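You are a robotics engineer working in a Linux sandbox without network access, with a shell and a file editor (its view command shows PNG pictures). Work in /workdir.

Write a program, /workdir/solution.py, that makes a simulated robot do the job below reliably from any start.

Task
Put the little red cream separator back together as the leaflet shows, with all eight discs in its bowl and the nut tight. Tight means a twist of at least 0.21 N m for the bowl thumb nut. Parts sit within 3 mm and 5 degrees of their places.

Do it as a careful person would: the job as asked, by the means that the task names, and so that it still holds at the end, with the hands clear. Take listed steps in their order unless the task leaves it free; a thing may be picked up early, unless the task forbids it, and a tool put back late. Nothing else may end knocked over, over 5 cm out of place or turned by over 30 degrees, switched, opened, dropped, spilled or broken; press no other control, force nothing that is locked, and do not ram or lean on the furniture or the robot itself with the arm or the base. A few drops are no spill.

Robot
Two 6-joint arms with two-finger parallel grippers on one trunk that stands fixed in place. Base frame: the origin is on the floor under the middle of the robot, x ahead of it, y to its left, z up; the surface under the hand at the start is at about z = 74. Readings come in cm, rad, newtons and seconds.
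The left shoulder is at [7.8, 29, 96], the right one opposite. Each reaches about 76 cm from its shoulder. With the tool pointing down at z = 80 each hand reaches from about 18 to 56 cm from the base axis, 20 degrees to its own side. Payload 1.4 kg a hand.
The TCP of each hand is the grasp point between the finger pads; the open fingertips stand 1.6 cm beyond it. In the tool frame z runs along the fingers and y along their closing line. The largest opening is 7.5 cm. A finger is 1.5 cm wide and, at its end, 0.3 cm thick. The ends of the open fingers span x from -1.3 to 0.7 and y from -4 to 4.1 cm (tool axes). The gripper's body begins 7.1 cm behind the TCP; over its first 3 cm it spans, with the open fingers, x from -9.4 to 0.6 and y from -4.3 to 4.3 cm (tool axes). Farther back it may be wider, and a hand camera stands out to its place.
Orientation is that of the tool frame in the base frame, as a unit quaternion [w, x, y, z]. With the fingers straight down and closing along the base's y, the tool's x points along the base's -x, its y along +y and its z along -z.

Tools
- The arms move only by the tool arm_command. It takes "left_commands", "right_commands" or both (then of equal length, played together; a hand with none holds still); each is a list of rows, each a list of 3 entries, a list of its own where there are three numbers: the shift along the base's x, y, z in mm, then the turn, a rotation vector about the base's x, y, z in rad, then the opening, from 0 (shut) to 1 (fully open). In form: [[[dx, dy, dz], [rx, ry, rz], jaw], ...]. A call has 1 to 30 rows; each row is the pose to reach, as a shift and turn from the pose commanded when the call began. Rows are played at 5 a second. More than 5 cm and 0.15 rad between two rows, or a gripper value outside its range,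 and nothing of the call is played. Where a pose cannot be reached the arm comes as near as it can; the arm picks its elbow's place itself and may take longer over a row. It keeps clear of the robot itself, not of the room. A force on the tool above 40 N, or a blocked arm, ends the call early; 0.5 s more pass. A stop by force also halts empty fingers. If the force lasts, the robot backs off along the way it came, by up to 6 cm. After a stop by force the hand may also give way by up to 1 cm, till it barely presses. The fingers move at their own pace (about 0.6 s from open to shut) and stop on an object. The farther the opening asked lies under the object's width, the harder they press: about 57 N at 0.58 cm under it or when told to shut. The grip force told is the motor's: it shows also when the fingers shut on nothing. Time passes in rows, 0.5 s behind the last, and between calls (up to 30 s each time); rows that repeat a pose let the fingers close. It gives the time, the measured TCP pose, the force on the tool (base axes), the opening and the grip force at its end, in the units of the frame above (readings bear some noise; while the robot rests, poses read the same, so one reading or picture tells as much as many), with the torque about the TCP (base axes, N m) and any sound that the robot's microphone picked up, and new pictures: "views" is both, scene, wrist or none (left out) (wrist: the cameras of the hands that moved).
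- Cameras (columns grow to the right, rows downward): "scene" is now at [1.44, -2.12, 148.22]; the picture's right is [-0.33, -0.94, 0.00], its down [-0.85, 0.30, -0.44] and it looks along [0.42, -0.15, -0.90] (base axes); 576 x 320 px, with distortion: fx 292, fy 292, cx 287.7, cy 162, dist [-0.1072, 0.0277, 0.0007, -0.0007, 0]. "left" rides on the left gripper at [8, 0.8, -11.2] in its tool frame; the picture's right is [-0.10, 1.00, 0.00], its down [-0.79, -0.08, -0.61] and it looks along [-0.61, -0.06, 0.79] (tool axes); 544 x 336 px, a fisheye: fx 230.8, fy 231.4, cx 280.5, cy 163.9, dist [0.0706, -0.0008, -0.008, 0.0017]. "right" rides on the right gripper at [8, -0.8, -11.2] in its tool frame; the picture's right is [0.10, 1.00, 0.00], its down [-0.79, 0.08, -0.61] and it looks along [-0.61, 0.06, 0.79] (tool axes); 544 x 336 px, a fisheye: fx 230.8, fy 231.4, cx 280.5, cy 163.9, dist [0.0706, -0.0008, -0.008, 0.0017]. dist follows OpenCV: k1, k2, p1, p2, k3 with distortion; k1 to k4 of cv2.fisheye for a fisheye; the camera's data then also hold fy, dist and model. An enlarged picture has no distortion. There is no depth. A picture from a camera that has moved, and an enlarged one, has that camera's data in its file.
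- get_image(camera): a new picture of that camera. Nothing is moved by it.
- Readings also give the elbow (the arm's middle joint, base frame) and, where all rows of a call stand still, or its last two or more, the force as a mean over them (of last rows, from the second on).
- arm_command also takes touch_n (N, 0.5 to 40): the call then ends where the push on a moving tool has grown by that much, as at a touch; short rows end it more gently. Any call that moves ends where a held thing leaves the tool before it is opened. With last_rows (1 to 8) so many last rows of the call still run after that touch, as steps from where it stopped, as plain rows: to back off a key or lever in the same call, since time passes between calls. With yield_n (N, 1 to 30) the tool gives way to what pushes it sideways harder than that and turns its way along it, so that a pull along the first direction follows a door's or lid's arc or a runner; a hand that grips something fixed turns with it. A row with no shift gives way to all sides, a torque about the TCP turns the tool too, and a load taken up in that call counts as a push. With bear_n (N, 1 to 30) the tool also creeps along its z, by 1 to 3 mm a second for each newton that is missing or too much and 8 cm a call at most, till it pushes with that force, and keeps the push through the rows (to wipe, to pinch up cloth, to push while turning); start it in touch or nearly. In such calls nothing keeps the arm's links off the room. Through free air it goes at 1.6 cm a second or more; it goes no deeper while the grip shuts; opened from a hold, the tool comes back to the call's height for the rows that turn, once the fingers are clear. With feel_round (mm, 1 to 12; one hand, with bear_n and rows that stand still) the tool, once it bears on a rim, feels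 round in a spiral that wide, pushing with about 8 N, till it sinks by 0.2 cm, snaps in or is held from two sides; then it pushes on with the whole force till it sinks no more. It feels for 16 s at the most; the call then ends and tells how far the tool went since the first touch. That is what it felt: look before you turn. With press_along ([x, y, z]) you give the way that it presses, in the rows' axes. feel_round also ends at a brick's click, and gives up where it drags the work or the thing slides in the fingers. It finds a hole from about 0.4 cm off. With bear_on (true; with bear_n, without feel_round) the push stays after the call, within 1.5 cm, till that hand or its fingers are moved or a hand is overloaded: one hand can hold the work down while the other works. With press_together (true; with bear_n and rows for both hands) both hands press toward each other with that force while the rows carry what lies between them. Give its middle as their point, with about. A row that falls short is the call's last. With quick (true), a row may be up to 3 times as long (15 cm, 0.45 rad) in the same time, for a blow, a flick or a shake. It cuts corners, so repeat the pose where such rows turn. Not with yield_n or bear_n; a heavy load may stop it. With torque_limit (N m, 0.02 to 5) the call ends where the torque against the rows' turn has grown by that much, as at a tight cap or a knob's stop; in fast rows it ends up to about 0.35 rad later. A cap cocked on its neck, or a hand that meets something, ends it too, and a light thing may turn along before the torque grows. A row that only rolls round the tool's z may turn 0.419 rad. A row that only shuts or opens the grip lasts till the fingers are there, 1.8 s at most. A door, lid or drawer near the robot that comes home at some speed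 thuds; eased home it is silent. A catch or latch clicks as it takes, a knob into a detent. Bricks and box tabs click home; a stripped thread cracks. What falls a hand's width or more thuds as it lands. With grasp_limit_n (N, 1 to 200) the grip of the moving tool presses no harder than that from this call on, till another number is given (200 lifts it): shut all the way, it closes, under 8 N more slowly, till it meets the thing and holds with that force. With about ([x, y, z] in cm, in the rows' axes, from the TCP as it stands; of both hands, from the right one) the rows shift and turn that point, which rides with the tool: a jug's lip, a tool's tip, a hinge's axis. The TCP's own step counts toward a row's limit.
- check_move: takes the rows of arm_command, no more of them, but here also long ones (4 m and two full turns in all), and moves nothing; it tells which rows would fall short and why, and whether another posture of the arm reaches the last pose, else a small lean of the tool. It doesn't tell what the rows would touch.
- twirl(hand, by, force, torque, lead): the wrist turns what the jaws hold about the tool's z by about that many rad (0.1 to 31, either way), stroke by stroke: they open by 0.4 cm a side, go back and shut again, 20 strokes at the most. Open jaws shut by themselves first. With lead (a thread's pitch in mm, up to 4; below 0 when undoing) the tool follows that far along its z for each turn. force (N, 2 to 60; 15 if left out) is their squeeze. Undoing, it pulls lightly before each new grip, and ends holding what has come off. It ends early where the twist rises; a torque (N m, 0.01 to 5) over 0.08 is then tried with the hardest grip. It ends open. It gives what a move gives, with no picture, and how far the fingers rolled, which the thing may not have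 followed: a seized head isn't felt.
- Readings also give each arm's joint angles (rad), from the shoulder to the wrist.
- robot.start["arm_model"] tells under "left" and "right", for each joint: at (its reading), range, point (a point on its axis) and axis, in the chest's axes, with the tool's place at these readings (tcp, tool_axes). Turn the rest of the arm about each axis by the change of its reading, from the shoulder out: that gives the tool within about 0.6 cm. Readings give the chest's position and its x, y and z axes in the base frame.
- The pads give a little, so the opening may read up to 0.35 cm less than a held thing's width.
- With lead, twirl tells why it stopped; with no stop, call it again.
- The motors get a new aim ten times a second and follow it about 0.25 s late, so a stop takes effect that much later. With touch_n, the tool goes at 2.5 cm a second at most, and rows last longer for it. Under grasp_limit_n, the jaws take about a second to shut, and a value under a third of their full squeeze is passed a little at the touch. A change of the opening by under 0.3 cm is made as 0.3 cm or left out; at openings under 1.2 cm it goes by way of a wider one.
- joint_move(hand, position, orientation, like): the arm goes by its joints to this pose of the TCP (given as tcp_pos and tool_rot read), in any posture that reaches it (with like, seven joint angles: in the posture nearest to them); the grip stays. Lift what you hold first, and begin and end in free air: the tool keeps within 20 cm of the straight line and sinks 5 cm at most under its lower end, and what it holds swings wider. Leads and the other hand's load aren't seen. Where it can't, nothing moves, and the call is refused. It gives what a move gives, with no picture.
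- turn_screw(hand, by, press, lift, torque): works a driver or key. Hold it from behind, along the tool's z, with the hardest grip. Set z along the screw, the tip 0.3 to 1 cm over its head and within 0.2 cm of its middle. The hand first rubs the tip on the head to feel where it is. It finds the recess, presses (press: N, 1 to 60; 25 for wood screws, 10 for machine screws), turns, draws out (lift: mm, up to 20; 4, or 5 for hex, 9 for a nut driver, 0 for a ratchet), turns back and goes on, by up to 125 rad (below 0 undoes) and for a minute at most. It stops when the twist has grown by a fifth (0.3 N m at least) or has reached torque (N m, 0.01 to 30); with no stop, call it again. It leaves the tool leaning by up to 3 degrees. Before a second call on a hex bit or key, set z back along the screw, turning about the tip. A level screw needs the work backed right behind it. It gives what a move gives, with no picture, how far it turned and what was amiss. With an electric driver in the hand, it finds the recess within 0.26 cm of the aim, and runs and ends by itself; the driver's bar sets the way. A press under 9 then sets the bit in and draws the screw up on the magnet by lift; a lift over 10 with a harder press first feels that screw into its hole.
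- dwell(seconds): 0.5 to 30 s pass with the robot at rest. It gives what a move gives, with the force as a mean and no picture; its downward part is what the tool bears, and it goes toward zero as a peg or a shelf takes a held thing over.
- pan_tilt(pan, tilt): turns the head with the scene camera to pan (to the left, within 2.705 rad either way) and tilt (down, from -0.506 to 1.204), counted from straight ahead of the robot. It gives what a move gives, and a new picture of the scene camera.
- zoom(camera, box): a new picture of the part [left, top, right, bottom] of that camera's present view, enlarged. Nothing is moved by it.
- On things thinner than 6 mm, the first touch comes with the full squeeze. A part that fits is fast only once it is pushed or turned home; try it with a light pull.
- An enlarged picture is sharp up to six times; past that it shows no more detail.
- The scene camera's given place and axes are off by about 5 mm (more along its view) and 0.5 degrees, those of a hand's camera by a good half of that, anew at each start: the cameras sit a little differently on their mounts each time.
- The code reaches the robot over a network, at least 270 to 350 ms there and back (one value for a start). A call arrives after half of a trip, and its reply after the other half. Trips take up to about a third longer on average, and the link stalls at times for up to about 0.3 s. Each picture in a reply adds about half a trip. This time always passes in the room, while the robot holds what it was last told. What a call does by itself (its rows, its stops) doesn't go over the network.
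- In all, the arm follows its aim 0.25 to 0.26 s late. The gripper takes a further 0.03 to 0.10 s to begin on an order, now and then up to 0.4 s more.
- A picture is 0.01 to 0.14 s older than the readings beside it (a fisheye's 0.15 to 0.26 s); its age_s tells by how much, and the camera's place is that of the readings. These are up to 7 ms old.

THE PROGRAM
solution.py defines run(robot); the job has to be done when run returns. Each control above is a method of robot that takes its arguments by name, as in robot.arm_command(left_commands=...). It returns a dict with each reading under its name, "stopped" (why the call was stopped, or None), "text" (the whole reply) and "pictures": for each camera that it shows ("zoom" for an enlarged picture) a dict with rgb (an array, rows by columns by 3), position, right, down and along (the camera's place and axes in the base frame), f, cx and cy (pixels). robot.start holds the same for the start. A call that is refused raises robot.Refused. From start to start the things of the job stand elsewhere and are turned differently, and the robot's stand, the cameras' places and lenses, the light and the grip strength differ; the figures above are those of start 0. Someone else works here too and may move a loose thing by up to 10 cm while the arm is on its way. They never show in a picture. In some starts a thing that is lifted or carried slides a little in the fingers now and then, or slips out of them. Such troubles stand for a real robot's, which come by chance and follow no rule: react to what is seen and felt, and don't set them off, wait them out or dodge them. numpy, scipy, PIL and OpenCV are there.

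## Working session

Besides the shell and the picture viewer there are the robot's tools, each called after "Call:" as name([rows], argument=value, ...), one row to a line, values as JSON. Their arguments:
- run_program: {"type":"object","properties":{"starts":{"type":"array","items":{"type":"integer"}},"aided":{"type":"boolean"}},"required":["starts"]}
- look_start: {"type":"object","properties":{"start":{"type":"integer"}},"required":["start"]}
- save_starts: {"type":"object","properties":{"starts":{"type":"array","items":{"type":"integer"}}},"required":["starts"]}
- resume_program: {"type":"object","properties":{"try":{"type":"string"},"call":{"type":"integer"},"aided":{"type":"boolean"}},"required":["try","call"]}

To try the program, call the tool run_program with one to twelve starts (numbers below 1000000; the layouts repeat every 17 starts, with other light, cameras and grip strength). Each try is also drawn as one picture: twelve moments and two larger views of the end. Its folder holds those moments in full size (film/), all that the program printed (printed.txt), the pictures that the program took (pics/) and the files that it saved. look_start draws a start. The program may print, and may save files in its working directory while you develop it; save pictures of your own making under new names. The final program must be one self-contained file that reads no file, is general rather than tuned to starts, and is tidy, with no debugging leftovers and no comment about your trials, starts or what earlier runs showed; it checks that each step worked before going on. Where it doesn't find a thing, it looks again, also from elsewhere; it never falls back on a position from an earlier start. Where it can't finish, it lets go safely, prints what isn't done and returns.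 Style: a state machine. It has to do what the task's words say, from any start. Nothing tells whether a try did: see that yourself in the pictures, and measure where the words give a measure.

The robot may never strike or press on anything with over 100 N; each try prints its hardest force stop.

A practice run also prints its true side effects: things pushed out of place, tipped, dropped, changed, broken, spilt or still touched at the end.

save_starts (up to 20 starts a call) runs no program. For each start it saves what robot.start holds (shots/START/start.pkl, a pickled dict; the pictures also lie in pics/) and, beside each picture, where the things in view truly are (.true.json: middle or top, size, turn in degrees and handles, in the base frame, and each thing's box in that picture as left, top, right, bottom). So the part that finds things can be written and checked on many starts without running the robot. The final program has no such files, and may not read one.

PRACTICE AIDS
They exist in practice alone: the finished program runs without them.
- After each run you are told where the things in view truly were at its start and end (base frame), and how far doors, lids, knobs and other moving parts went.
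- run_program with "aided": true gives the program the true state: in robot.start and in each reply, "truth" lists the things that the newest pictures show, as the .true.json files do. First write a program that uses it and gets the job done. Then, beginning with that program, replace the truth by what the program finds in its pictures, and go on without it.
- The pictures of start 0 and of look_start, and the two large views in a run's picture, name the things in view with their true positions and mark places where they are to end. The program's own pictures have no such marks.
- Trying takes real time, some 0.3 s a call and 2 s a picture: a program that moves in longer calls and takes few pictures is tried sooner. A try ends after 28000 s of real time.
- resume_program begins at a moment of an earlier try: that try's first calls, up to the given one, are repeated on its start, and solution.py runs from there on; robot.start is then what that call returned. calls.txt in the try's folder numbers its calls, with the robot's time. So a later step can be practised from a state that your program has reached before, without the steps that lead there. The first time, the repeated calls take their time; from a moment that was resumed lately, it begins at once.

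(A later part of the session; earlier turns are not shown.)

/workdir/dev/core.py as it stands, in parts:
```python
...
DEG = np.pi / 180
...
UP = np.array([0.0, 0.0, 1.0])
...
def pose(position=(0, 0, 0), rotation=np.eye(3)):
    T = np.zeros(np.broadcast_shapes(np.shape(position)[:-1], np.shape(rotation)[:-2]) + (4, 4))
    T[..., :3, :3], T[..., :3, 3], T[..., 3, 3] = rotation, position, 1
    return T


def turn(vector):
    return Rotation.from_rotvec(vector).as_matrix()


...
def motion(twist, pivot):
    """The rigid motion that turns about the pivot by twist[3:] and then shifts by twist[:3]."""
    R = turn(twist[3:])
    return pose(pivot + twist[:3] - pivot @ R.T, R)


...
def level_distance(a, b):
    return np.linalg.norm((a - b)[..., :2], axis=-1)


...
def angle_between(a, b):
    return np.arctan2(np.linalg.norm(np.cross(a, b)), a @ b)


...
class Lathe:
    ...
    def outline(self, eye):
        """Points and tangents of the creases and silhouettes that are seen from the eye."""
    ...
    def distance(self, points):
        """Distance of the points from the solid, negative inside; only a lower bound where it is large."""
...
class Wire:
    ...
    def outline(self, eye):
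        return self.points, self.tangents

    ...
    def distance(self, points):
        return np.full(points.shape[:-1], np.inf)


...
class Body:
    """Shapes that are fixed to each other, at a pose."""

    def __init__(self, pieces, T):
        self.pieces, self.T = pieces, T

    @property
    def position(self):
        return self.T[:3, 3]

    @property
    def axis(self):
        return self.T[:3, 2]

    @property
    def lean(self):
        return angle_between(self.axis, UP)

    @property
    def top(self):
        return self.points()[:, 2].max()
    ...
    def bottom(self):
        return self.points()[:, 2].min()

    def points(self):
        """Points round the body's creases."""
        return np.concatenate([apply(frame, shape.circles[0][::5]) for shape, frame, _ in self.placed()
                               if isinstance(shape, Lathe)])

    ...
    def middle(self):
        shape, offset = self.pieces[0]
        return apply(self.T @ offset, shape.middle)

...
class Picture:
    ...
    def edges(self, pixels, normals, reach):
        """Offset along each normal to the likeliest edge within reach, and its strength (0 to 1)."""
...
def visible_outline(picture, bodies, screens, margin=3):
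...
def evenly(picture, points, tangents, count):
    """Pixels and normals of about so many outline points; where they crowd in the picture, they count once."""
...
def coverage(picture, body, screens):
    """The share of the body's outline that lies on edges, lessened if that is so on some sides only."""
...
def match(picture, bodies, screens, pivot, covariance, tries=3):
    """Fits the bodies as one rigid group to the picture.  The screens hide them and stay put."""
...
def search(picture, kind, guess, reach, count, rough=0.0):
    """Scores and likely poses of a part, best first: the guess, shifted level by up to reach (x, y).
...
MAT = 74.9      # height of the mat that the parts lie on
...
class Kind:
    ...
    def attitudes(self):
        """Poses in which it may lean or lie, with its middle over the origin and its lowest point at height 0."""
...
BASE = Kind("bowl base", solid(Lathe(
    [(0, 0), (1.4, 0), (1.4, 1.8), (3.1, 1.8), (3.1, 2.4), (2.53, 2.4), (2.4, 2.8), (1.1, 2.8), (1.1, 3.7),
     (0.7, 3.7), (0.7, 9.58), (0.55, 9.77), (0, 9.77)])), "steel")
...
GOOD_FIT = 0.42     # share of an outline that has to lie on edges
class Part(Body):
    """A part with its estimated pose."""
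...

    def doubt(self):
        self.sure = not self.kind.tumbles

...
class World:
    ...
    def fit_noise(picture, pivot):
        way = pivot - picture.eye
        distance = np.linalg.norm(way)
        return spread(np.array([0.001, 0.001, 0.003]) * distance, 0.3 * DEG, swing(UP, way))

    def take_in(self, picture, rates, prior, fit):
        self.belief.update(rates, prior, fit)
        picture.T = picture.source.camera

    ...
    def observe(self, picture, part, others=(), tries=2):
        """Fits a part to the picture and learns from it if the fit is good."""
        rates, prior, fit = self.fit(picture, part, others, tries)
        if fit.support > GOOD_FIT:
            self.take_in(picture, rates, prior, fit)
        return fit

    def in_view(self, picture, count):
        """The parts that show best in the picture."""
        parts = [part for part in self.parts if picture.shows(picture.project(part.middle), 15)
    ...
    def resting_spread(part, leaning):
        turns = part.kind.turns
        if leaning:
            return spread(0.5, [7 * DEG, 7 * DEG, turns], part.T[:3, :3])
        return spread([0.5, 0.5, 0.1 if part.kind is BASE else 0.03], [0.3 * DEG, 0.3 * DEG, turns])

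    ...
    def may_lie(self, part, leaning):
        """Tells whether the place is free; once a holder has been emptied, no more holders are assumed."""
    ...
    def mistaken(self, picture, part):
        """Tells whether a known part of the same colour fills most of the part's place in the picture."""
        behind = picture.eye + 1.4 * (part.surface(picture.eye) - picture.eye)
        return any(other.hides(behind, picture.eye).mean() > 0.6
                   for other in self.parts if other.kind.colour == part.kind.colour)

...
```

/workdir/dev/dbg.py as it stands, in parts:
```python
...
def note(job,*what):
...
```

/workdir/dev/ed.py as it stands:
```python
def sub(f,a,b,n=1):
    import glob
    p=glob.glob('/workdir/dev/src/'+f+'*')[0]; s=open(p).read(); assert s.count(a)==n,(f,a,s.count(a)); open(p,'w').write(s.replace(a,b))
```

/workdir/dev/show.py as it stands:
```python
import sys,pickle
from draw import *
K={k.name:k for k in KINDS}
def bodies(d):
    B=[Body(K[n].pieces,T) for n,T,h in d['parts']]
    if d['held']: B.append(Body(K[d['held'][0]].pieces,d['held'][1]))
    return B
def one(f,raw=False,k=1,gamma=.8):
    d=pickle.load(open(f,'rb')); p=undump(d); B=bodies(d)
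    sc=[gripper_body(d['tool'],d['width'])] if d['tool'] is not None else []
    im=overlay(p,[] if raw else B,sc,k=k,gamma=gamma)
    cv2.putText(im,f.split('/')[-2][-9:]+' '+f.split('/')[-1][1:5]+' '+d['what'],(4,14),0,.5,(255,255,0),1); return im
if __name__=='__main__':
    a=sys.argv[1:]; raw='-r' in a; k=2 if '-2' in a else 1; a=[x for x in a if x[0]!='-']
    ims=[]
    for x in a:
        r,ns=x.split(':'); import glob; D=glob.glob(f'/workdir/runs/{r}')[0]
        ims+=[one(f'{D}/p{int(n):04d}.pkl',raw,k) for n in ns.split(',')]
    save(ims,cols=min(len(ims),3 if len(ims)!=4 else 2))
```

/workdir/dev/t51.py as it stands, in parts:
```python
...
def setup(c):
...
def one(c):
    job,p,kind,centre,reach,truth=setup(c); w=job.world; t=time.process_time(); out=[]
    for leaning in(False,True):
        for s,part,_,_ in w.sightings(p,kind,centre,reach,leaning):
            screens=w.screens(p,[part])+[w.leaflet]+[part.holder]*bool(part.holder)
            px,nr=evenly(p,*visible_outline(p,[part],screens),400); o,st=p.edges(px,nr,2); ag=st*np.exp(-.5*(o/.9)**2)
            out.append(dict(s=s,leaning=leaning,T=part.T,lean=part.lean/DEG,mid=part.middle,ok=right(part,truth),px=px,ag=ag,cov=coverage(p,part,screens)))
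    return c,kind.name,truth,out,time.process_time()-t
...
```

View /workdir/dev/out/a.png

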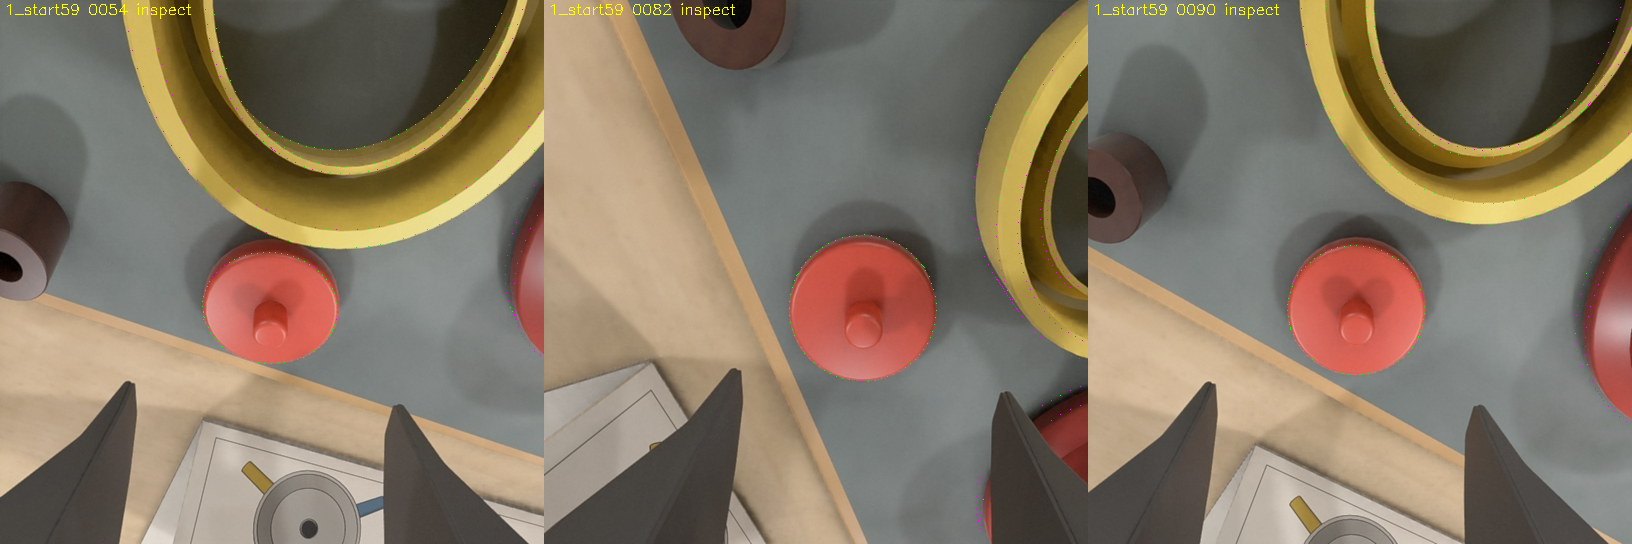

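```bash
cd /workdir/dev; cat > t53.py <<'E'
exec(open('/workdir/dev/t51.py').read().split("def one(c)")[0])
for c in [('031_start55',107,'near'),('031_start55',105,'around')]:
    job,p,kind,centre,reach,truth=setup(c); w=job.world
    print(c,centre,truth,[ (b.position.round(1),len(b.pieces)) for b in w.fixtures],w.doubts)
    level=centre*[1,1,0]+UP*MAT
    guesses_=[pose(level+UP*-0.4)@T for T in kind.attitudes()]
    likely=[o for g in guesses_ for o in search(p,kind,g,reach,kind.count+1,.25)]
    likely.sort(key=lambda o:-o[0]); print(len(guesses_),len(likely))
    k=0
    for i,(s,T) in enumerate(likely):
        q=Part(kind,T)
        if np.linalg.norm(q.middle-truth[0])<2.2 and abs(q.lean/DEG-truth[1])<15:
            gap=min(b.distance(q.points()).min() for b in w.fixtures+[w.leaflet])
            screens=w.screens(p,[q])+[w.leaflet]
            fit=match(p,[q],screens,q.middle,w.resting_spread(q,True)+w.fit_noise(p,q.middle),tries=1)
            print(i,'%.3f'%s,q.middle.round(1),round(q.lean/DEG),q.axis.round(2),'may',w.may_lie(q,True),'gap %.2f'%gap,'mist',w.mistaken(p,q),'fit %.2f'%fit.support,'shown %.2f'%(fit.count/len(q.outline(p.eye)[0])),[(o.kind.name,round(level_distance(o.middle,q.middle),1)) for o in w.parts if level_distance(o.middle,q.middle)<8])
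            k+=1
            if k>5: break
E
OMP_NUM_THREADS=1 timeout 500 python3 t53.py; python3 show.py 031_start55:105,107,122 >/dev/null 2>&1
```

```text
('031_start55', 107, 'near') [51.41 -1.24 93.75] (array([46.8,  6.8, 77. ]), 108) [(array([45.9, 11.5, 74.9]), 1)] []
248 496
87 0.182 [44.9  5.7 77.2] 116 [-0.84  0.33 -0.43] may True gap 3.65 mist False fit 0.46 shown 0.70 [('cone disc', np.float64(6.9))]
134 0.161 [44.9  5.9 77. ] 103 [-0.92  0.33 -0.22] may True gap 3.42 mist False fit 0.54 shown 0.63 [('cone disc', np.float64(7.0))]
163 0.150 [45.8  7.3 77. ] 103 [-0.81  0.54 -0.22] may True gap 2.85 mist False fit 0.49 shown 0.82 []
190 0.142 [47.3  7.5 77.2] 116 [-0.57  0.69 -0.43] may True gap -0.06 mist False fit 0.21 shown 0.82 [('bowl ring', np.float64(7.6))]
202 0.139 [47.2  7.  77.2] 116 [-0.38  0.82 -0.43] may True gap -0.43 mist False fit 0.24 shown 0.85 []
215 0.133 [48.7  6.7 77. ] 103 [ 0.39  0.9  -0.22] may True gap 3.21 mist False fit 0.15 shown 1.02 [('bowl ring', np.float64(7.0))]
('031_start55', 105, 'around') [51.41 -1.24 93.75] (array([46.8,  6.8, 77. ]), 108) [(array([45.9, 11.5, 74.9]), 1)] []
248 496
63 0.246 [45.6  6.7 77.2] 116 [-0.73  0.53 -0.43] may True gap 2.83 mist False fit 0.39 shown 1.10 [('cone disc', np.float64(8.0))]
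105 0.208 [45.2  5.9 77.2] 116 [-0.84  0.33 -0.43] may True gap 3.68 mist False fit 0.38 shown 1.02 [('cone disc', np.float64(7.3))]
120 0.201 [47.3  8.2 77.2] 116 [ 0.66 -0.62 -0.43] may False gap -0.72 mist False fit 0.20 shown 1.02 [('bowl ring', np.float64(7.3))]
134 0.194 [46.2  7.2 77.2] 116 [ 0.48 -0.76 -0.43] may True gap -0.58 mist False fit 0.22 shown 0.97 []
137 0.192 [45.3  7.1 77. ] 103 [-0.92  0.33 -0.22] may True gap 2.73 mist False fit 0.38 shown 0.99 [('cone disc', np.float64(7.9))]
146 0.185 [45.3  6.6 77. ] 103 [-0.81  0.54 -0.22] may True gap 3.56 mist False fit 0.38 shown 0.99 [('cone disc', np.float64(7.6))]
```

View /workdir/dev/out/a.png

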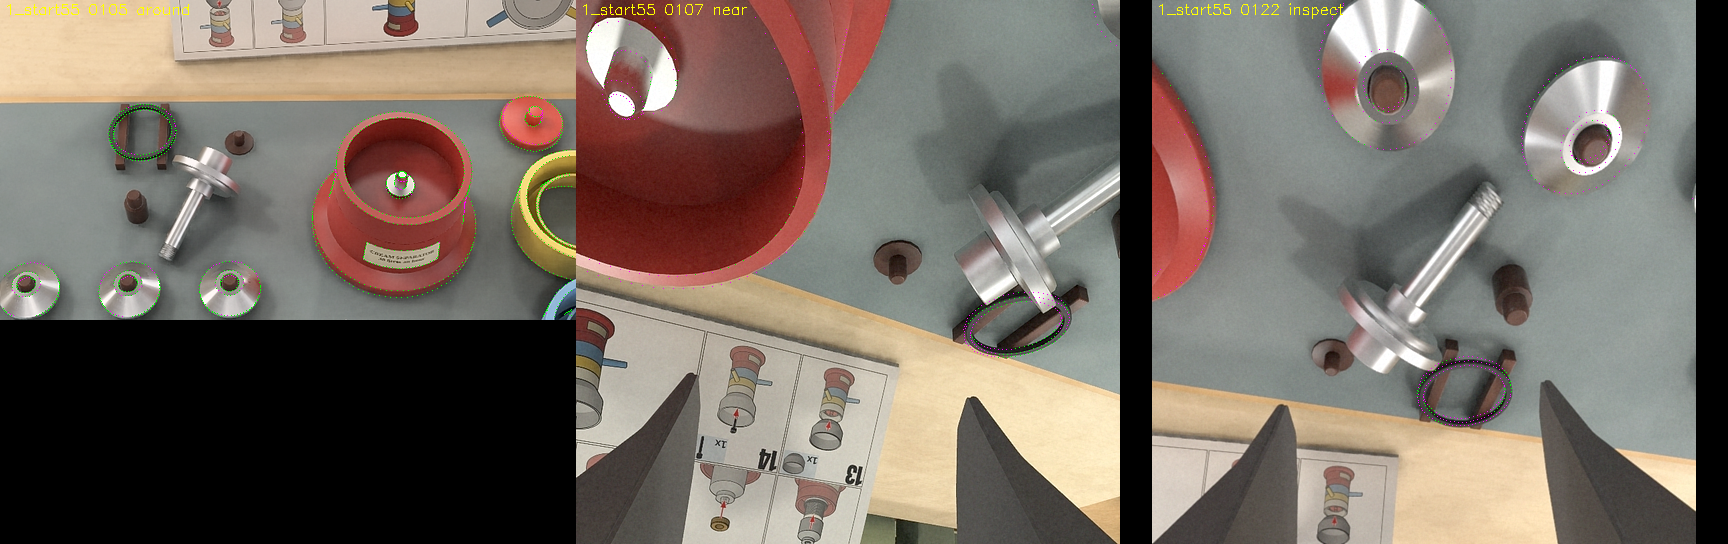

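```bash
cd /workdir/dev; cat draw.py | head -30; cat > t53.py <<'E'
exec(open('/workdir/dev/t51.py').read().split("def one(c)")[0])
ims=[]
for c in [('031_start55',105,'around'),('031_start55',122,'inspect'),('031_start55',107,'near')]:
    job,p,kind,centre,reach,truth=setup(c); w=job.world
    best=None
    for az in(140,150,160,170):
        q=Part(kind,pose(rotation=turn([0,0,az*DEG])@turn([0,108*DEG,0])))
        q.T=pose(np.array([45.2,6.2,0])-np.r_[q.middle[:2],q.bottom-MAT])@q.T
        screens=w.screens(p,[q])+[w.leaflet]
        for _ in range(2):
            fit=match(p,[q],screens,q.middle,w.resting_spread(q,True)+w.fit_noise(p,q.middle),tries=5)
            q.T=motion(fit.twist,q.middle)@q.T
        print(c,az,'%.2f'%fit.support,'cov %.2f'%coverage(p,q,screens),q.middle.round(1),round(q.lean/DEG),q.axis.round(2),q.bottom.round(2))
        if not best or fit.support>best[0]: best=fit.support,q,screens
    im=cv2.resize(np.ascontiguousarray(p.rgb),None,fx=3,fy=3,interpolation=cv2.INTER_CUBIC)
    px,nr=evenly(p,*visible_outline(p,[best[1]],best[2]),400); o,st=p.edges(px,nr,2); ag=st*np.exp(-.5*(o/.9)**2)
    for x,a in zip(px,ag): cv2.circle(im,tuple(((x+.5)*3).astype(int).tolist()),2,(0,255,0) if a>.45 else (255,0,0),-1)
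    cx,cy=(px.mean(0)*3).astype(int); im=np.pad(im,((330,330),(330,330),(0,0)))[cy:cy+660,cx:cx+660]; ims.append(im)
cv2.imwrite('out/a.png',np.hstack(ims)[...,::-1])
E
OMP_NUM_THREADS=1 timeout 500 python3 t53.py
```

```text
from core import *
def overlay(pic,bodies,screens=(),k=2,crop=None,gamma=.8):
    im=cv2.resize((255*(pic.rgb/255.)**gamma).astype(np.uint8),None,fx=k,fy=k,interpolation=cv2.INTER_CUBIC)
    P,T=visible_outline(pic,list(bodies),list(screens))
    if len(P):
        u,n=pic.trace(P,T); off,s=pic.edges(u,n,2)
        for (x,y),o,w in zip((u+.5)*k-.5,off,s):
            im[int(round(y)):int(round(y))+1+(k>2),int(round(x)):int(round(x))+1+(k>2)]=(0,255,0) if w*np.exp(-.5*(o/.9)**2)>.4 else (255,0,255)
    if crop is not None:
        c=(pic.project(crop[0])*k).astype(int); h=crop[1]//2; im=np.pad(im,((h,h),(h,h),(0,0)))[c[1]:c[1]+2*h,c[0]:c[0]+2*h]
    return im
def save(ims,cols=3,name='/workdir/dev/out/a.png'):
    h=max(i.shape[0] for i in ims); w=max(i.shape[1] for i in ims)
    ims=[np.pad(i,((0,h-i.shape[0]),(0,w-i.shape[1]),(0,0))) for i in ims]; ims+=[ims[0]*0]*(-len(ims)%cols)
    cv2.imwrite(name,np.vstack([np.hstack(ims[i:i+cols]) for i in range(0,len(ims),cols)])[:,:,::-1])
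def undump(d):
    if isinstance(d['rgb'],bytes): d['rgb']=cv2.imdecode(np.frombuffer(d['rgb'],np.uint8),1)
    p=Picture(dict(rgb=d['rgb'],position=d['T'][:3,3],right=d['T'][:3,0],down=d['T'][:3,1],along=d['T'][:3,2],f=d['f'][0],fy=d['f'][1],cx=d['c'][0],cy=d['c'][1],model=d['lens'],dist=d['k'])); p.source=None; return p
('031_start55', 105, 'around') 140 0.38 cov 0.33 [45.4  6.7 77.1] 108 [-0.85  0.43 -0.31] 74.94
('031_start55', 105, 'around') 150 0.39 cov 0.35 [45.5  6.7 77. ] 108 [-0.85  0.43 -0.3 ] 74.85
('031_start55', 105, 'around') 160 0.39 cov 0.35 [45.4  6.7 77.1] 108 [-0.85  0.42 -0.3 ] 74.94
('031_start55', 105, 'around') 170 0.39 cov 0.34 [45.4  6.7 77.1] 108 [-0.85  0.42 -0.3 ] 74.94
('031_start55', 122, 'inspect') 140 0.43 cov 0.31 [45.6  7.  77. ] 108 [-0.84  0.45 -0.31] 74.86
('031_start55', 122, 'inspect') 150 0.43 cov 0.31 [45.7  7.  77. ] 108 [-0.84  0.45 -0.31] 74.84
('031_start55', 122, 'inspect') 160 0.43 cov 0.30 [45.7  7.  77. ] 108 [-0.84  0.45 -0.31] 74.83
('031_start55', 122, 'inspect') 170 0.42 cov 0.31 [45.7  7.  77. ] 108 [-0.84  0.45 -0.31] 74.84
('031_start55', 107, 'near') 140 0.54 cov 0.46 [45.3  6.8 77.1] 107 [-0.85  0.43 -0.29] 74.9
('031_start55', 107, 'near') 150 0.53 cov 0.42 [45.3  6.8 77.1] 107 [-0.85  0.43 -0.3 ] 74.87
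('031_start55', 107, 'near') 160 0.54 cov 0.44 [45.3  6.8 77.1] 107 [-0.85  0.43 -0.3 ] 74.88
('031_start55', 107, 'near') 170 0.54 cov 0.44 [45.3  6.8 77.1] 107 [-0.85  0.43 -0.3 ] 74.87
```

View /workdir/dev/out/a.png

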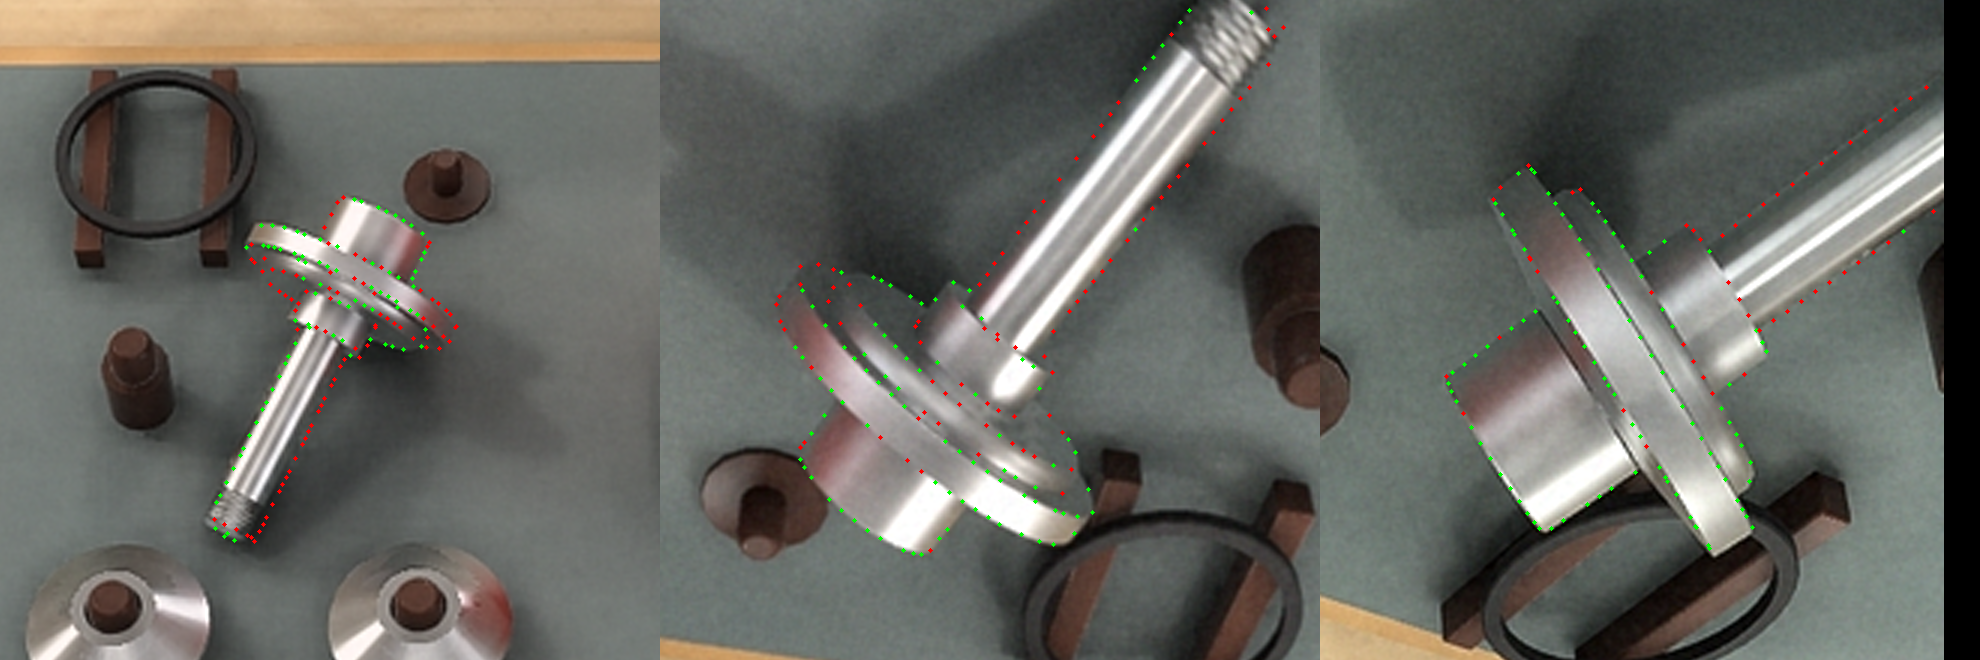

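```bash
cd /workdir/dev; cat > t53.py <<'E'
exec(open('/workdir/dev/t51.py').read().split("def one(c)")[0])
def one(c):
    job,p,kind,centre,reach,truth=setup(c); w=job.world
    if c[2]!='around': centre=np.array([46,6,0.]); reach=(2.4,2.4) if c[2]=='inspect' else reach
    level=centre*[1,1,0]+UP*MAT
    guesses_=[pose(level+UP*-0.4)@T for T in kind.attitudes()]
    likely=[o for g in guesses_ for o in search(p,kind,g,reach,kind.count+1,.25)]
    likely.sort(key=lambda o:-o[0]); out=[]
    parts=[q for s,T in likely for q in [Part(kind,T)] if w.may_lie(q,True) and not w.mistaken(p,q)]
    for i,q in enumerate(parts[:200]):
        screens=w.screens(p,[q])+[w.leaflet]
        fit=match(p,[q],screens,q.middle,w.resting_spread(q,True)+w.fit_noise(p,q.middle),tries=1)
        shown=fit.count/len(q.outline(p.eye)[0])
        if shown>.45 and fit.support>.2:
            q.T=motion(fit.twist,q.middle)@q.T
            out.append((round(fit.support,2),round(coverage(p,q,screens),2),i,round(shown,2),bool(angle_between(q.axis,np.array([-.85,.43,-.3]))<6*DEG and level_distance(q.middle,np.array([45.5,6.8,0]))<1),w.may_lie(q,True)))
    return c,len(parts),sorted([o for o in out if o[4]],key=lambda o:o[2])[:5],sorted([o for o in out if not o[4]],reverse=True)[:4]
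import multiprocessing as mp
for r in mp.Pool(2).imap(one,[('031_start55',105,'around'),('031_start55',122,'inspect'),('031_start55',107,'near'),('031_start55',126,'near')]): print(*r,sep='\n  ',flush=True)
E
OMP_NUM_THREADS=1 timeout 550 python3 t53.py; grep -n "base\|around\|inspect\|near" ../runs/031_start64/log.txt | head -20
```

```text
('031_start55', 105, 'around')
  269
  [(0.39, 0.34, 27, 1.1, True, np.True_), (0.38, 0.38, 47, 1.02, True, np.True_), (0.38, 0.35, 67, 0.99, True, np.True_), (0.38, 0.33, 72, 0.99, True, np.True_), (0.37, 0.34, 93, 0.98, True, np.True_)]
  [(0.44, 0.19, 123, 0.97, False, np.True_), (0.44, 0.18, 155, 0.99, False, np.True_), (0.34, 0.17, 181, 1.01, False, np.True_), (0.34, 0.17, 62, 1.0, False, np.True_)]
('031_start55', 122, 'inspect')
  470
  [(0.43, 0.33, 8, 1.01, True, np.True_), (0.43, 0.3, 44, 0.99, True, np.True_), (0.42, 0.31, 52, 0.97, True, np.True_), (0.32, 0.28, 102, 0.99, True, np.True_), (0.33, 0.29, 109, 1.0, True, np.True_)]
  [(0.26, 0.14, 29, 0.97, False, np.True_), (0.25, 0.13, 176, 0.97, False, np.True_), (0.25, 0.12, 89, 1.04, False, np.True_), (0.24, 0.17, 39, 1.02, False, np.True_)]
('031_start55', 107, 'near')
  400
  [(0.54, 0.45, 41, 0.81, True, np.True_), (0.48, 0.38, 79, 0.76, True, np.True_), (0.55, 0.43, 86, 0.6, True, np.True_), (0.53, 0.46, 142, 0.82, True, np.True_), (0.53, 0.45, 183, 0.81, True, np.True_)]
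  [(0.35, 0.17, 90, 1.03, False, np.True_), (0.34, 0.17, 56, 0.85, False, np.True_), (0.34, 0.16, 35, 0.97, False, np.True_), (0.32, 0.13, 124, 0.98, False, np.True_)]
('031_start55', 126, 'near')
  483
  [(0.25, 0.26, 67, 0.95, True, np.True_), (0.46, 0.44, 104, 0.8, True, np.True_), (0.46, 0.46, 125, 0.78, True, np.True_), (0.46, 0.46, 163, 0.8, True, np.True_)]
  [(0.33, 0.15, 9, 0.87, False, np.True_), (0.29, 0.14, 4, 0.88, False, np.True_), (0.28, 0.13, 0, 0.98, False, np.True_), (0.27, 0.14, 6, 0.98, False, np.True_)]
5:== step 17 bowl base left cost 0.9 tilt 25 at [54.34  7.65 74.91] lean 0
14:-> look_around
15:  [27 73s] around True [47.75 12.68 76.8 ] 108.17 TRUE [47.5, 12.8, 77.0] t108
16:-> inspect
17:  [29 107s] inspect True [47.74 12.89 77.  ] 107.96 TRUE [47.5, 12.8, 77.0] t108
20:== step 17 bowl base left cost 3.7 GIVE tilt 100 at [51.82 10.67 78.51] lean 108
54:-> look_around
55:  [82 288s] around True [51.   10.21 76.54] 179.73 TRUE [51.1, 10.4, 76.0] t180
56:-> inspect
57:  [84 313s] inspect True [51.24 10.32 76.17] 179.65 TRUE [51.1, 10.4, 76.0] t180
82:END separator stand [45.4, -5.1, 79.4] t0 y-90.0; bowl base [45.4, -5.1, 86.2] t0 y-2.0; bowl ring [54.6, 16.3, 76.1] t0 y-90.0; cone disc [31.5, 8.5, 76.7] t0 y-90.0; cone disc [31.6, 16.5, 76.7] t0 y-90.0; cone disc [31.7, 24.5, 76.7] t0 y-90.0; cone disc [31.7, 32.5, 76.7] t0 y-90.0; cone disc [39.0, 8.4, 76.7] t0 y-90.0; cone disc [39.1, 16.4, 76.7] t0 y-90.0; cone disc [39.2, 24.4, 76.7] t0 y-90.0; cone disc [39.2, 32.4, 76.7] t0 y-90.0; bowl hood [59.1, 31.5, 77.9] t0 y123.0; skim milk spout [32.8, -23.1, 77.5] t0 y-90.0; cream spout [44.8, -23.2, 77.0] t0 y-90.0; float chamber [31.6, -45.1, 77.0] t0 y180.0
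83:END separator stand [45.4, -5.1, 79.4] t0 y-90.0; bowl base [45.4, -5.1, 86.2] t0 y-2.0; bowl ring [54.6, 16.3, 76.1] t0 y-90.0; cone disc [31.5, 8.5, 76.7] t0 y-90.0; cone disc [31.6, 16.5, 76.7] t0 y-90.0; cone disc [31.7, 24.5, 76.7] t0 y-90.0; cone disc [31.7, 32.5, 76.7] t0 y-90.0; cone disc [39.0, 8.4, 76.7] t0 y-90.0; cone disc [39.1, 16.4, 76.7] t0 y-90.0; cone disc [39.2, 24.4, 76.7] t0 y-90.0; cone disc [39.2, 32.4, 76.7] t0 y-90.0; bowl hood [59.1, 31.5, 77.9] t0 y123.0; skim milk spout [32.8, -23.1, 77.5] t0 y-90.0; cream spout [44.8, -23.2, 77.0] t0 y-90.0; float chamber [31.6, -45.1, 77.0] t0 y180.0
84:END separator stand [45.4, -5.1, 79.4] t0 y-90.0; bowl base [45.4, -5.1, 86.2] t0 y-2.0; bowl ring [54.6, 16.3, 76.1] t0 y-90.0; cone disc [31.5, 8.5, 76.7] t0 y-90.0; cone disc [31.6, 16.5, 76.7] t0 y-90.0; cone disc [31.7, 24.5, 76.7] t0 y-90.0; cone disc [31.7, 32.5, 76.7] t0 y-90.0; cone disc [39.0, 8.4, 76.7] t0 y-90.0; cone disc [39.1, 16.4, 76.7] t0 y-90.0; cone disc [39.2, 24.4, 76.7] t0 y-90.0; cone disc [39.2, 32.4, 76.7] t0 y-90.0; bowl hood [59.1, 31.5, 77.9] t0 y123.0; skim milk spout [32.8, -23.1, 77.5] t0 y-90.0; cream spout [44.8, -23.2, 77.0] t0 y-90.0; float chamber [31.6, -45.1, 77.0] t0 y180.0
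```

```bash
cd /workdir; cp -r dev/src dev/src_v9
cat > /tmp/e1.py <<'E'
exec(open('/workdir/dev/ed.py').read())
sub('e','''    def doubt(self):
''','''    @property
    def good_fit(self):
        """The share of its outline that has to lie on edges; where the base lies, its tube mirrors the mat."""
        return 0.28 if self.kind is BASE and self.lean > 45 * DEG else GOOD_FIT

    def doubt(self):
''')
sub('e','''        rates, prior, fit = self.fit(picture, part, others, tries)
        if fit.support > GOOD_FIT:
            self.take_in(picture, rates, prior, fit)
        return fit
''','''        rates, prior, fit = self.fit(picture, part, others, tries)
        self.note(part.kind.name, fit)
        if fit.support < part.good_fit:
            return False
        self.take_in(picture, rates, prior, fit)
        return True
''')
E
grep -n "observe(" dev/src/*.py dev/dbg.py dev/mock.py dev/fault.py dev/x12.py; cat dev/dbg.py
```

```text
dev/src/e_world.py:119:    def observe(self, picture, part, others=(), tries=2):
dev/src/e_world.py:146:        return sum(self.observe(picture, part, tries=1).support > GOOD_FIT for part in parts[:6]) >= 2
dev/src/e_world.py:245:                self.observe(picture, part, tries=1)
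dev/src/g_job.py:216:            fit = world.observe(picture, part, tries=5)
dev/src/g_job.py:248:        fits = [self.world.observe(picture, mark, [body]) for mark in marks]
dev/src/g_job.py:424:        fit = world.observe(picture, part, tries=3)
dev/src/g_job.py:427:            fit = world.observe(picture, part, tries=5)
dev/src/g_job.py:608:            fits = [world.observe(picture, part, tries=3) for part in (world.stand, hood)]

# ---- dev harness
import pickle, time, zlib, base64, traceback, io
np.set_printoptions(precision=2,suppress=True,linewidth=200)
class Counter:
    def __init__(s,robot,n=0): s._r=robot; s.n=n; s.start=robot.start; s.Refused=robot.Refused; s.clock=0
    def __getattr__(s,name):
        f=getattr(s._r,name)
        def g(**k):
            r=f(**k); REC.append((s.n+1,name,k,{a:b for a,b in r.items() if a!='pictures'})); s.n+=1; s.clock=r.get('clock',s.clock); s.truth=r.get('truth')
            if 'sound' in r.get('text','').lower() or 'heard' in r.get('text','').lower(): LOG.append(f"   [{s.n}] SOUND "+' | '.join(l for l in r['text'].split('\n') if 'sound' in l.lower() or 'heard' in l.lower())[:200])
            if r.get('stopped') and 'by as much as was asked' not in r['stopped']: LOG.append(f"   [{s.n}] STOP "+str(r['stopped'])[:200])
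            return r
        return g
LOG=[]; REC=[]
def fmt(x):
    if isinstance(x,Fit): return 'fit(%.2f/%d %s %s)'%(x.support,x.count,x.twist[:3].round(2),(x.twist[3:]/DEG).round(1))
    if isinstance(x,np.ndarray) and x.shape==(6,): return '%s %s'%(x[:3].round(2),(x[3:]/DEG).round(1))
    if isinstance(x,(list,tuple)): return ' '.join(fmt(y) for y in x)
    if isinstance(x,float): return '%.2f'%x
    return str(x)
TRUE_NAME={'thumb nut':'nut','float':'float','tank':'tank','plug':'plug'}
def truth_text(job,truth,what):
    if not truth or job.part is None: return ''
    if isinstance(truth,dict): truth=sum([v if isinstance(v,list) else [v] for v in truth.values()],[])
    if job.part.kind is NUT and not job.load and job.turned is not None: return ' '+' '.join('%s%s t%s y%s'%(t['name'][5:],np.array(t['centre']),t.get('tilt'),t.get('yaw')) for t in truth if isinstance(t,dict) and t.get('name') in('bowl base','bowl hood'))
    body=job.held if job.load else job.part; name=job.part.kind.name
    if what in('inspect','around','near','elsewhere','closely'):
        near=job.lost_at if job.lost_at is not None else body.middle
        return ' TRUE '+' '.join('%s t%s'%(t['centre'],t.get('tilt')) for t in truth if isinstance(t,dict) and TRUE_NAME.get(name,name) in t.get('name','') and 'centre' in t and not any(np.linalg.norm(q.middle-t['centre'])<1.6 and q.sure and q.lean<.1 and q is not job.world.parts[-1] for q in job.world.parts))
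    c=[t for t in truth if isinstance(t,dict) and TRUE_NAME.get(name,name) in t.get('name','') and 'centre' in t and (name!='float' or 'chamber' not in t['name'])]
    if not c: return ''
    t=min(c,key=lambda t:np.linalg.norm(np.array(t['centre'])-body.middle))
    return ' T%s t%s y%s'%((np.array(t['centre'])-body.middle).round(2),t.get('tilt'),t.get('yaw'))+(' z%s'%t.get('foot_top_z') if what=='verify' else '')
def note(job,*what):
    n=job.robot.n; items=[]; tail=''
    for x in what:
        if isinstance(x,Picture):
            a=x.source if isinstance(x.source,Arm) else None
            d=dict(rgb=x.rgb,T=x.T.copy(),f=x.focal,c=x.centre,lens=x.lens,k=x.k,what=what[0],parts=[(p.kind.name,p.T.copy(),p.holder is not None) for p in job.world.parts],held=(job.part.kind.name,job.held.T) if job.load else None,tool=a.tool if a else None,width=a.width if a else None)
            d['rgb']=cv2.imencode('.png',x.rgb)[1].tobytes(); d['truth']=job.robot.__dict__.get('truth')
            pickle.dump(d,open(f'p{n:04d}.pkl','wb')); tail=truth_text(job,d['truth'],what[0])
        else: items.append(fmt(x))
    a=job.arm
    if a is not None and what[0] in('descend','closed','lifted','inserted','twist'): items.append('F%s g%.0f'%(np.array(a.reply[a.side+'_force']).round(0),a.reply.get(a.side+'_grip_force',0))+(' L'+fmt(a.lead) if what[0]=='lifted' and job.part.kind is TANK else ''))
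    LOG.append(f"  [{n} {job.robot.clock:.0f}s] "+' '.join(items)+tail)
Job.note=note
def statics():
    S={'k'+k.name:k for k in KINDS}; S.update({'p'+k.name:k.pieces for k in KINDS}); S.update({'s%d'%i:s for i,s in enumerate(STEPS)}); S.update(LEAFLET=LEAFLET,PEG=PEG,BARS=BARS,SOCKET=SOCKET,ringshape=RING.shape)
    S.update({'c'+n:v for n,v in globals().items() if isinstance(v,type) and n in('Job','World','Belief','Head','Arm','Part','Body','Plan','Kinematics','Calibration','Picture','Grip','Step')}); return S
def freeze(job):
    S={id(v):k for k,v in statics().items()}; S[id(job.robot)]='robot'
    class P(pickle.Pickler):
        def persistent_id(s,o):
            if isinstance(o,Picture): return 'view' if o is job.world.head.view else 'none'
            if isinstance(o,np.ndarray) and o.dtype==np.uint8 and o.ndim==3: return 'img%d,%d'%o.shape[:2]
            return S.get(id(o))
    b=io.BytesIO(); v=job.world.head.view; pickle.dump(None if v is None else dict(position=v.T[:3,3],right=v.T[:3,0],down=v.T[:3,1],along=v.T[:3,2],f=v.focal[0],fy=v.focal[1],cx=v.centre[0],cy=v.centre[1],model=v.lens,dist=v.k),b); P(b).dump(job); return zlib.compress(b.getvalue())
def thaw(blob,robot):
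    b=io.BytesIO(zlib.decompress(blob)); v=pickle.load(b); S=statics(); S['robot']=robot; S['none']=None
    if v: S['view']=Picture({**v,'rgb':np.zeros((320,576,3),np.uint8)})
    class U(pickle.Unpickler):
        def persistent_load(s,k): return np.zeros((*map(int,k[3:].split(',')),3),np.uint8) if k.startswith('img') else S[k]
    job=U(b).load()
    if v: S['view'].source=job.world.head
    return job
_route=route
def route(world,arm,goal,load=None):
    legs=_route(world,arm,goal,load); tips=np.vstack([finger_points(arm.width)]+([load.points()] if load else [])); j=arm.trajectory(legs) if DEEP else None
    if DEEP:
        T=arm.calibration.true_poses(j,0.0); g=np.minimum(hand_clearance(world,arm,T,arm.width),clearance(world,apply_all(T,tips)))
        if g.min()<min(g[0],g[-1],1.5)-.4: LOG.append('   ROUTE gap %.1f (ends %.1f %.1f)'%(g.min(),g[0],g[-1]))
    return legs
CAP=11800; RESUME=None; STOP_AT=None; HOOK=None; DEEP=True
def last_look(job):
    if not job.robot.start.get('truth'): return
    for tilt in (.38,.5,.7):
        p=job.world.stand.position; r=job.robot.pan_tilt(pan=float(np.arctan2(p[1],p[0])),tilt=tilt); t=r.get('truth') or []
        if isinstance(t,dict): t=sum([v if isinstance(v,list) else [v] for v in t.values()],[])
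        LOG.append('END '+'; '.join('%s %s t%s y%s'%(x['name'],x['centre'],x.get('tilt'),x.get('yaw')) for x in t if isinstance(x,dict) and 'centre' in x and ('disc' not in x['name'] or level_distance(np.array(x['centre']),p)>1)))
def run(robot):
    if RESUME:
        n,name,blob=RESUME; robot=Counter(robot,n); job=thaw(base64.b64decode(blob),robot); state=getattr(job,name)
    else:
        robot=Counter(robot); job=Job(robot); state=job.survey
    t0=time.time(); end='done'
    try:
        if HOOK: state=HOOK(job,state)
        while state:
            name=state.__name__; k=len(STEPS)-len(job.steps)
            if name in('choose','insert','tighten','release','verify','grasp','align','aim','brace','reach_nut','screw','recover','back_off','look_around','inspect','hand_over'): open(f's{robot.n:04d}_{k}-{name}.bin','wb').write(freeze(job))
            if time.time()-t0>CAP: end='TIMECAP'; break
            if name=='choose' and STOP_AT is not None and k>=STOP_AT: end='stopped'; break
            if name=='approach' and job.plan: LOG.append(f"== step {k} {job.step.kind.name} {job.arm.side} cost {job.plan.cost:.1f}{' GIVE' if job.plan.target is None else '' if job.plan.to_seat else ' RELAY'} tilt {angle_between(job.plan.hold[:3,2],-UP)/DEG:.0f} at {job.part.position} lean {job.part.lean/DEG:.0f}")
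            elif name not in('choose','grasp','lift','carry','align','aim','insert','release','verify','next_step'): LOG.append('-> '+name)
            try: state=state()
            except Slipped: state=job.recover
            except (Blocked,robot.Refused) as e:
                state=job.back_off if job.steps else None
                LOG.append('   BLOCKED '+repr(e)[:200]+' '+traceback.format_exc().split(', in ')[-1].split()[0]+(' lead '+fmt(twist_to(job.arm.read,job.arm.commanded))+' | '.join(l for l in job.arm.reply['text'].split('\n') if 'reach' in l)[:200] if job.arm else ''))
            except Failure as f: end='FAILURE '+str(f); LOG.append(end); state=job.give_up(f)
            open('log.txt','w').write('\n'.join(LOG)+'\n')
        last_look(job)
    except Exception: end='CRASH '+traceback.format_exc()[-700:]
    pickle.dump((({a:b for a,b in robot.start.items() if a!='pictures'}),REC),open('rec.pkl','wb'))
    LOG.append(end); open('log.txt','w').write('\n'.join(LOG)+'\n')
    print(end,'| step',len(STEPS)-len(job.steps),'setbacks',sum('setback' in l for l in LOG),'real %.0f s'%(time.time()-t0))
```

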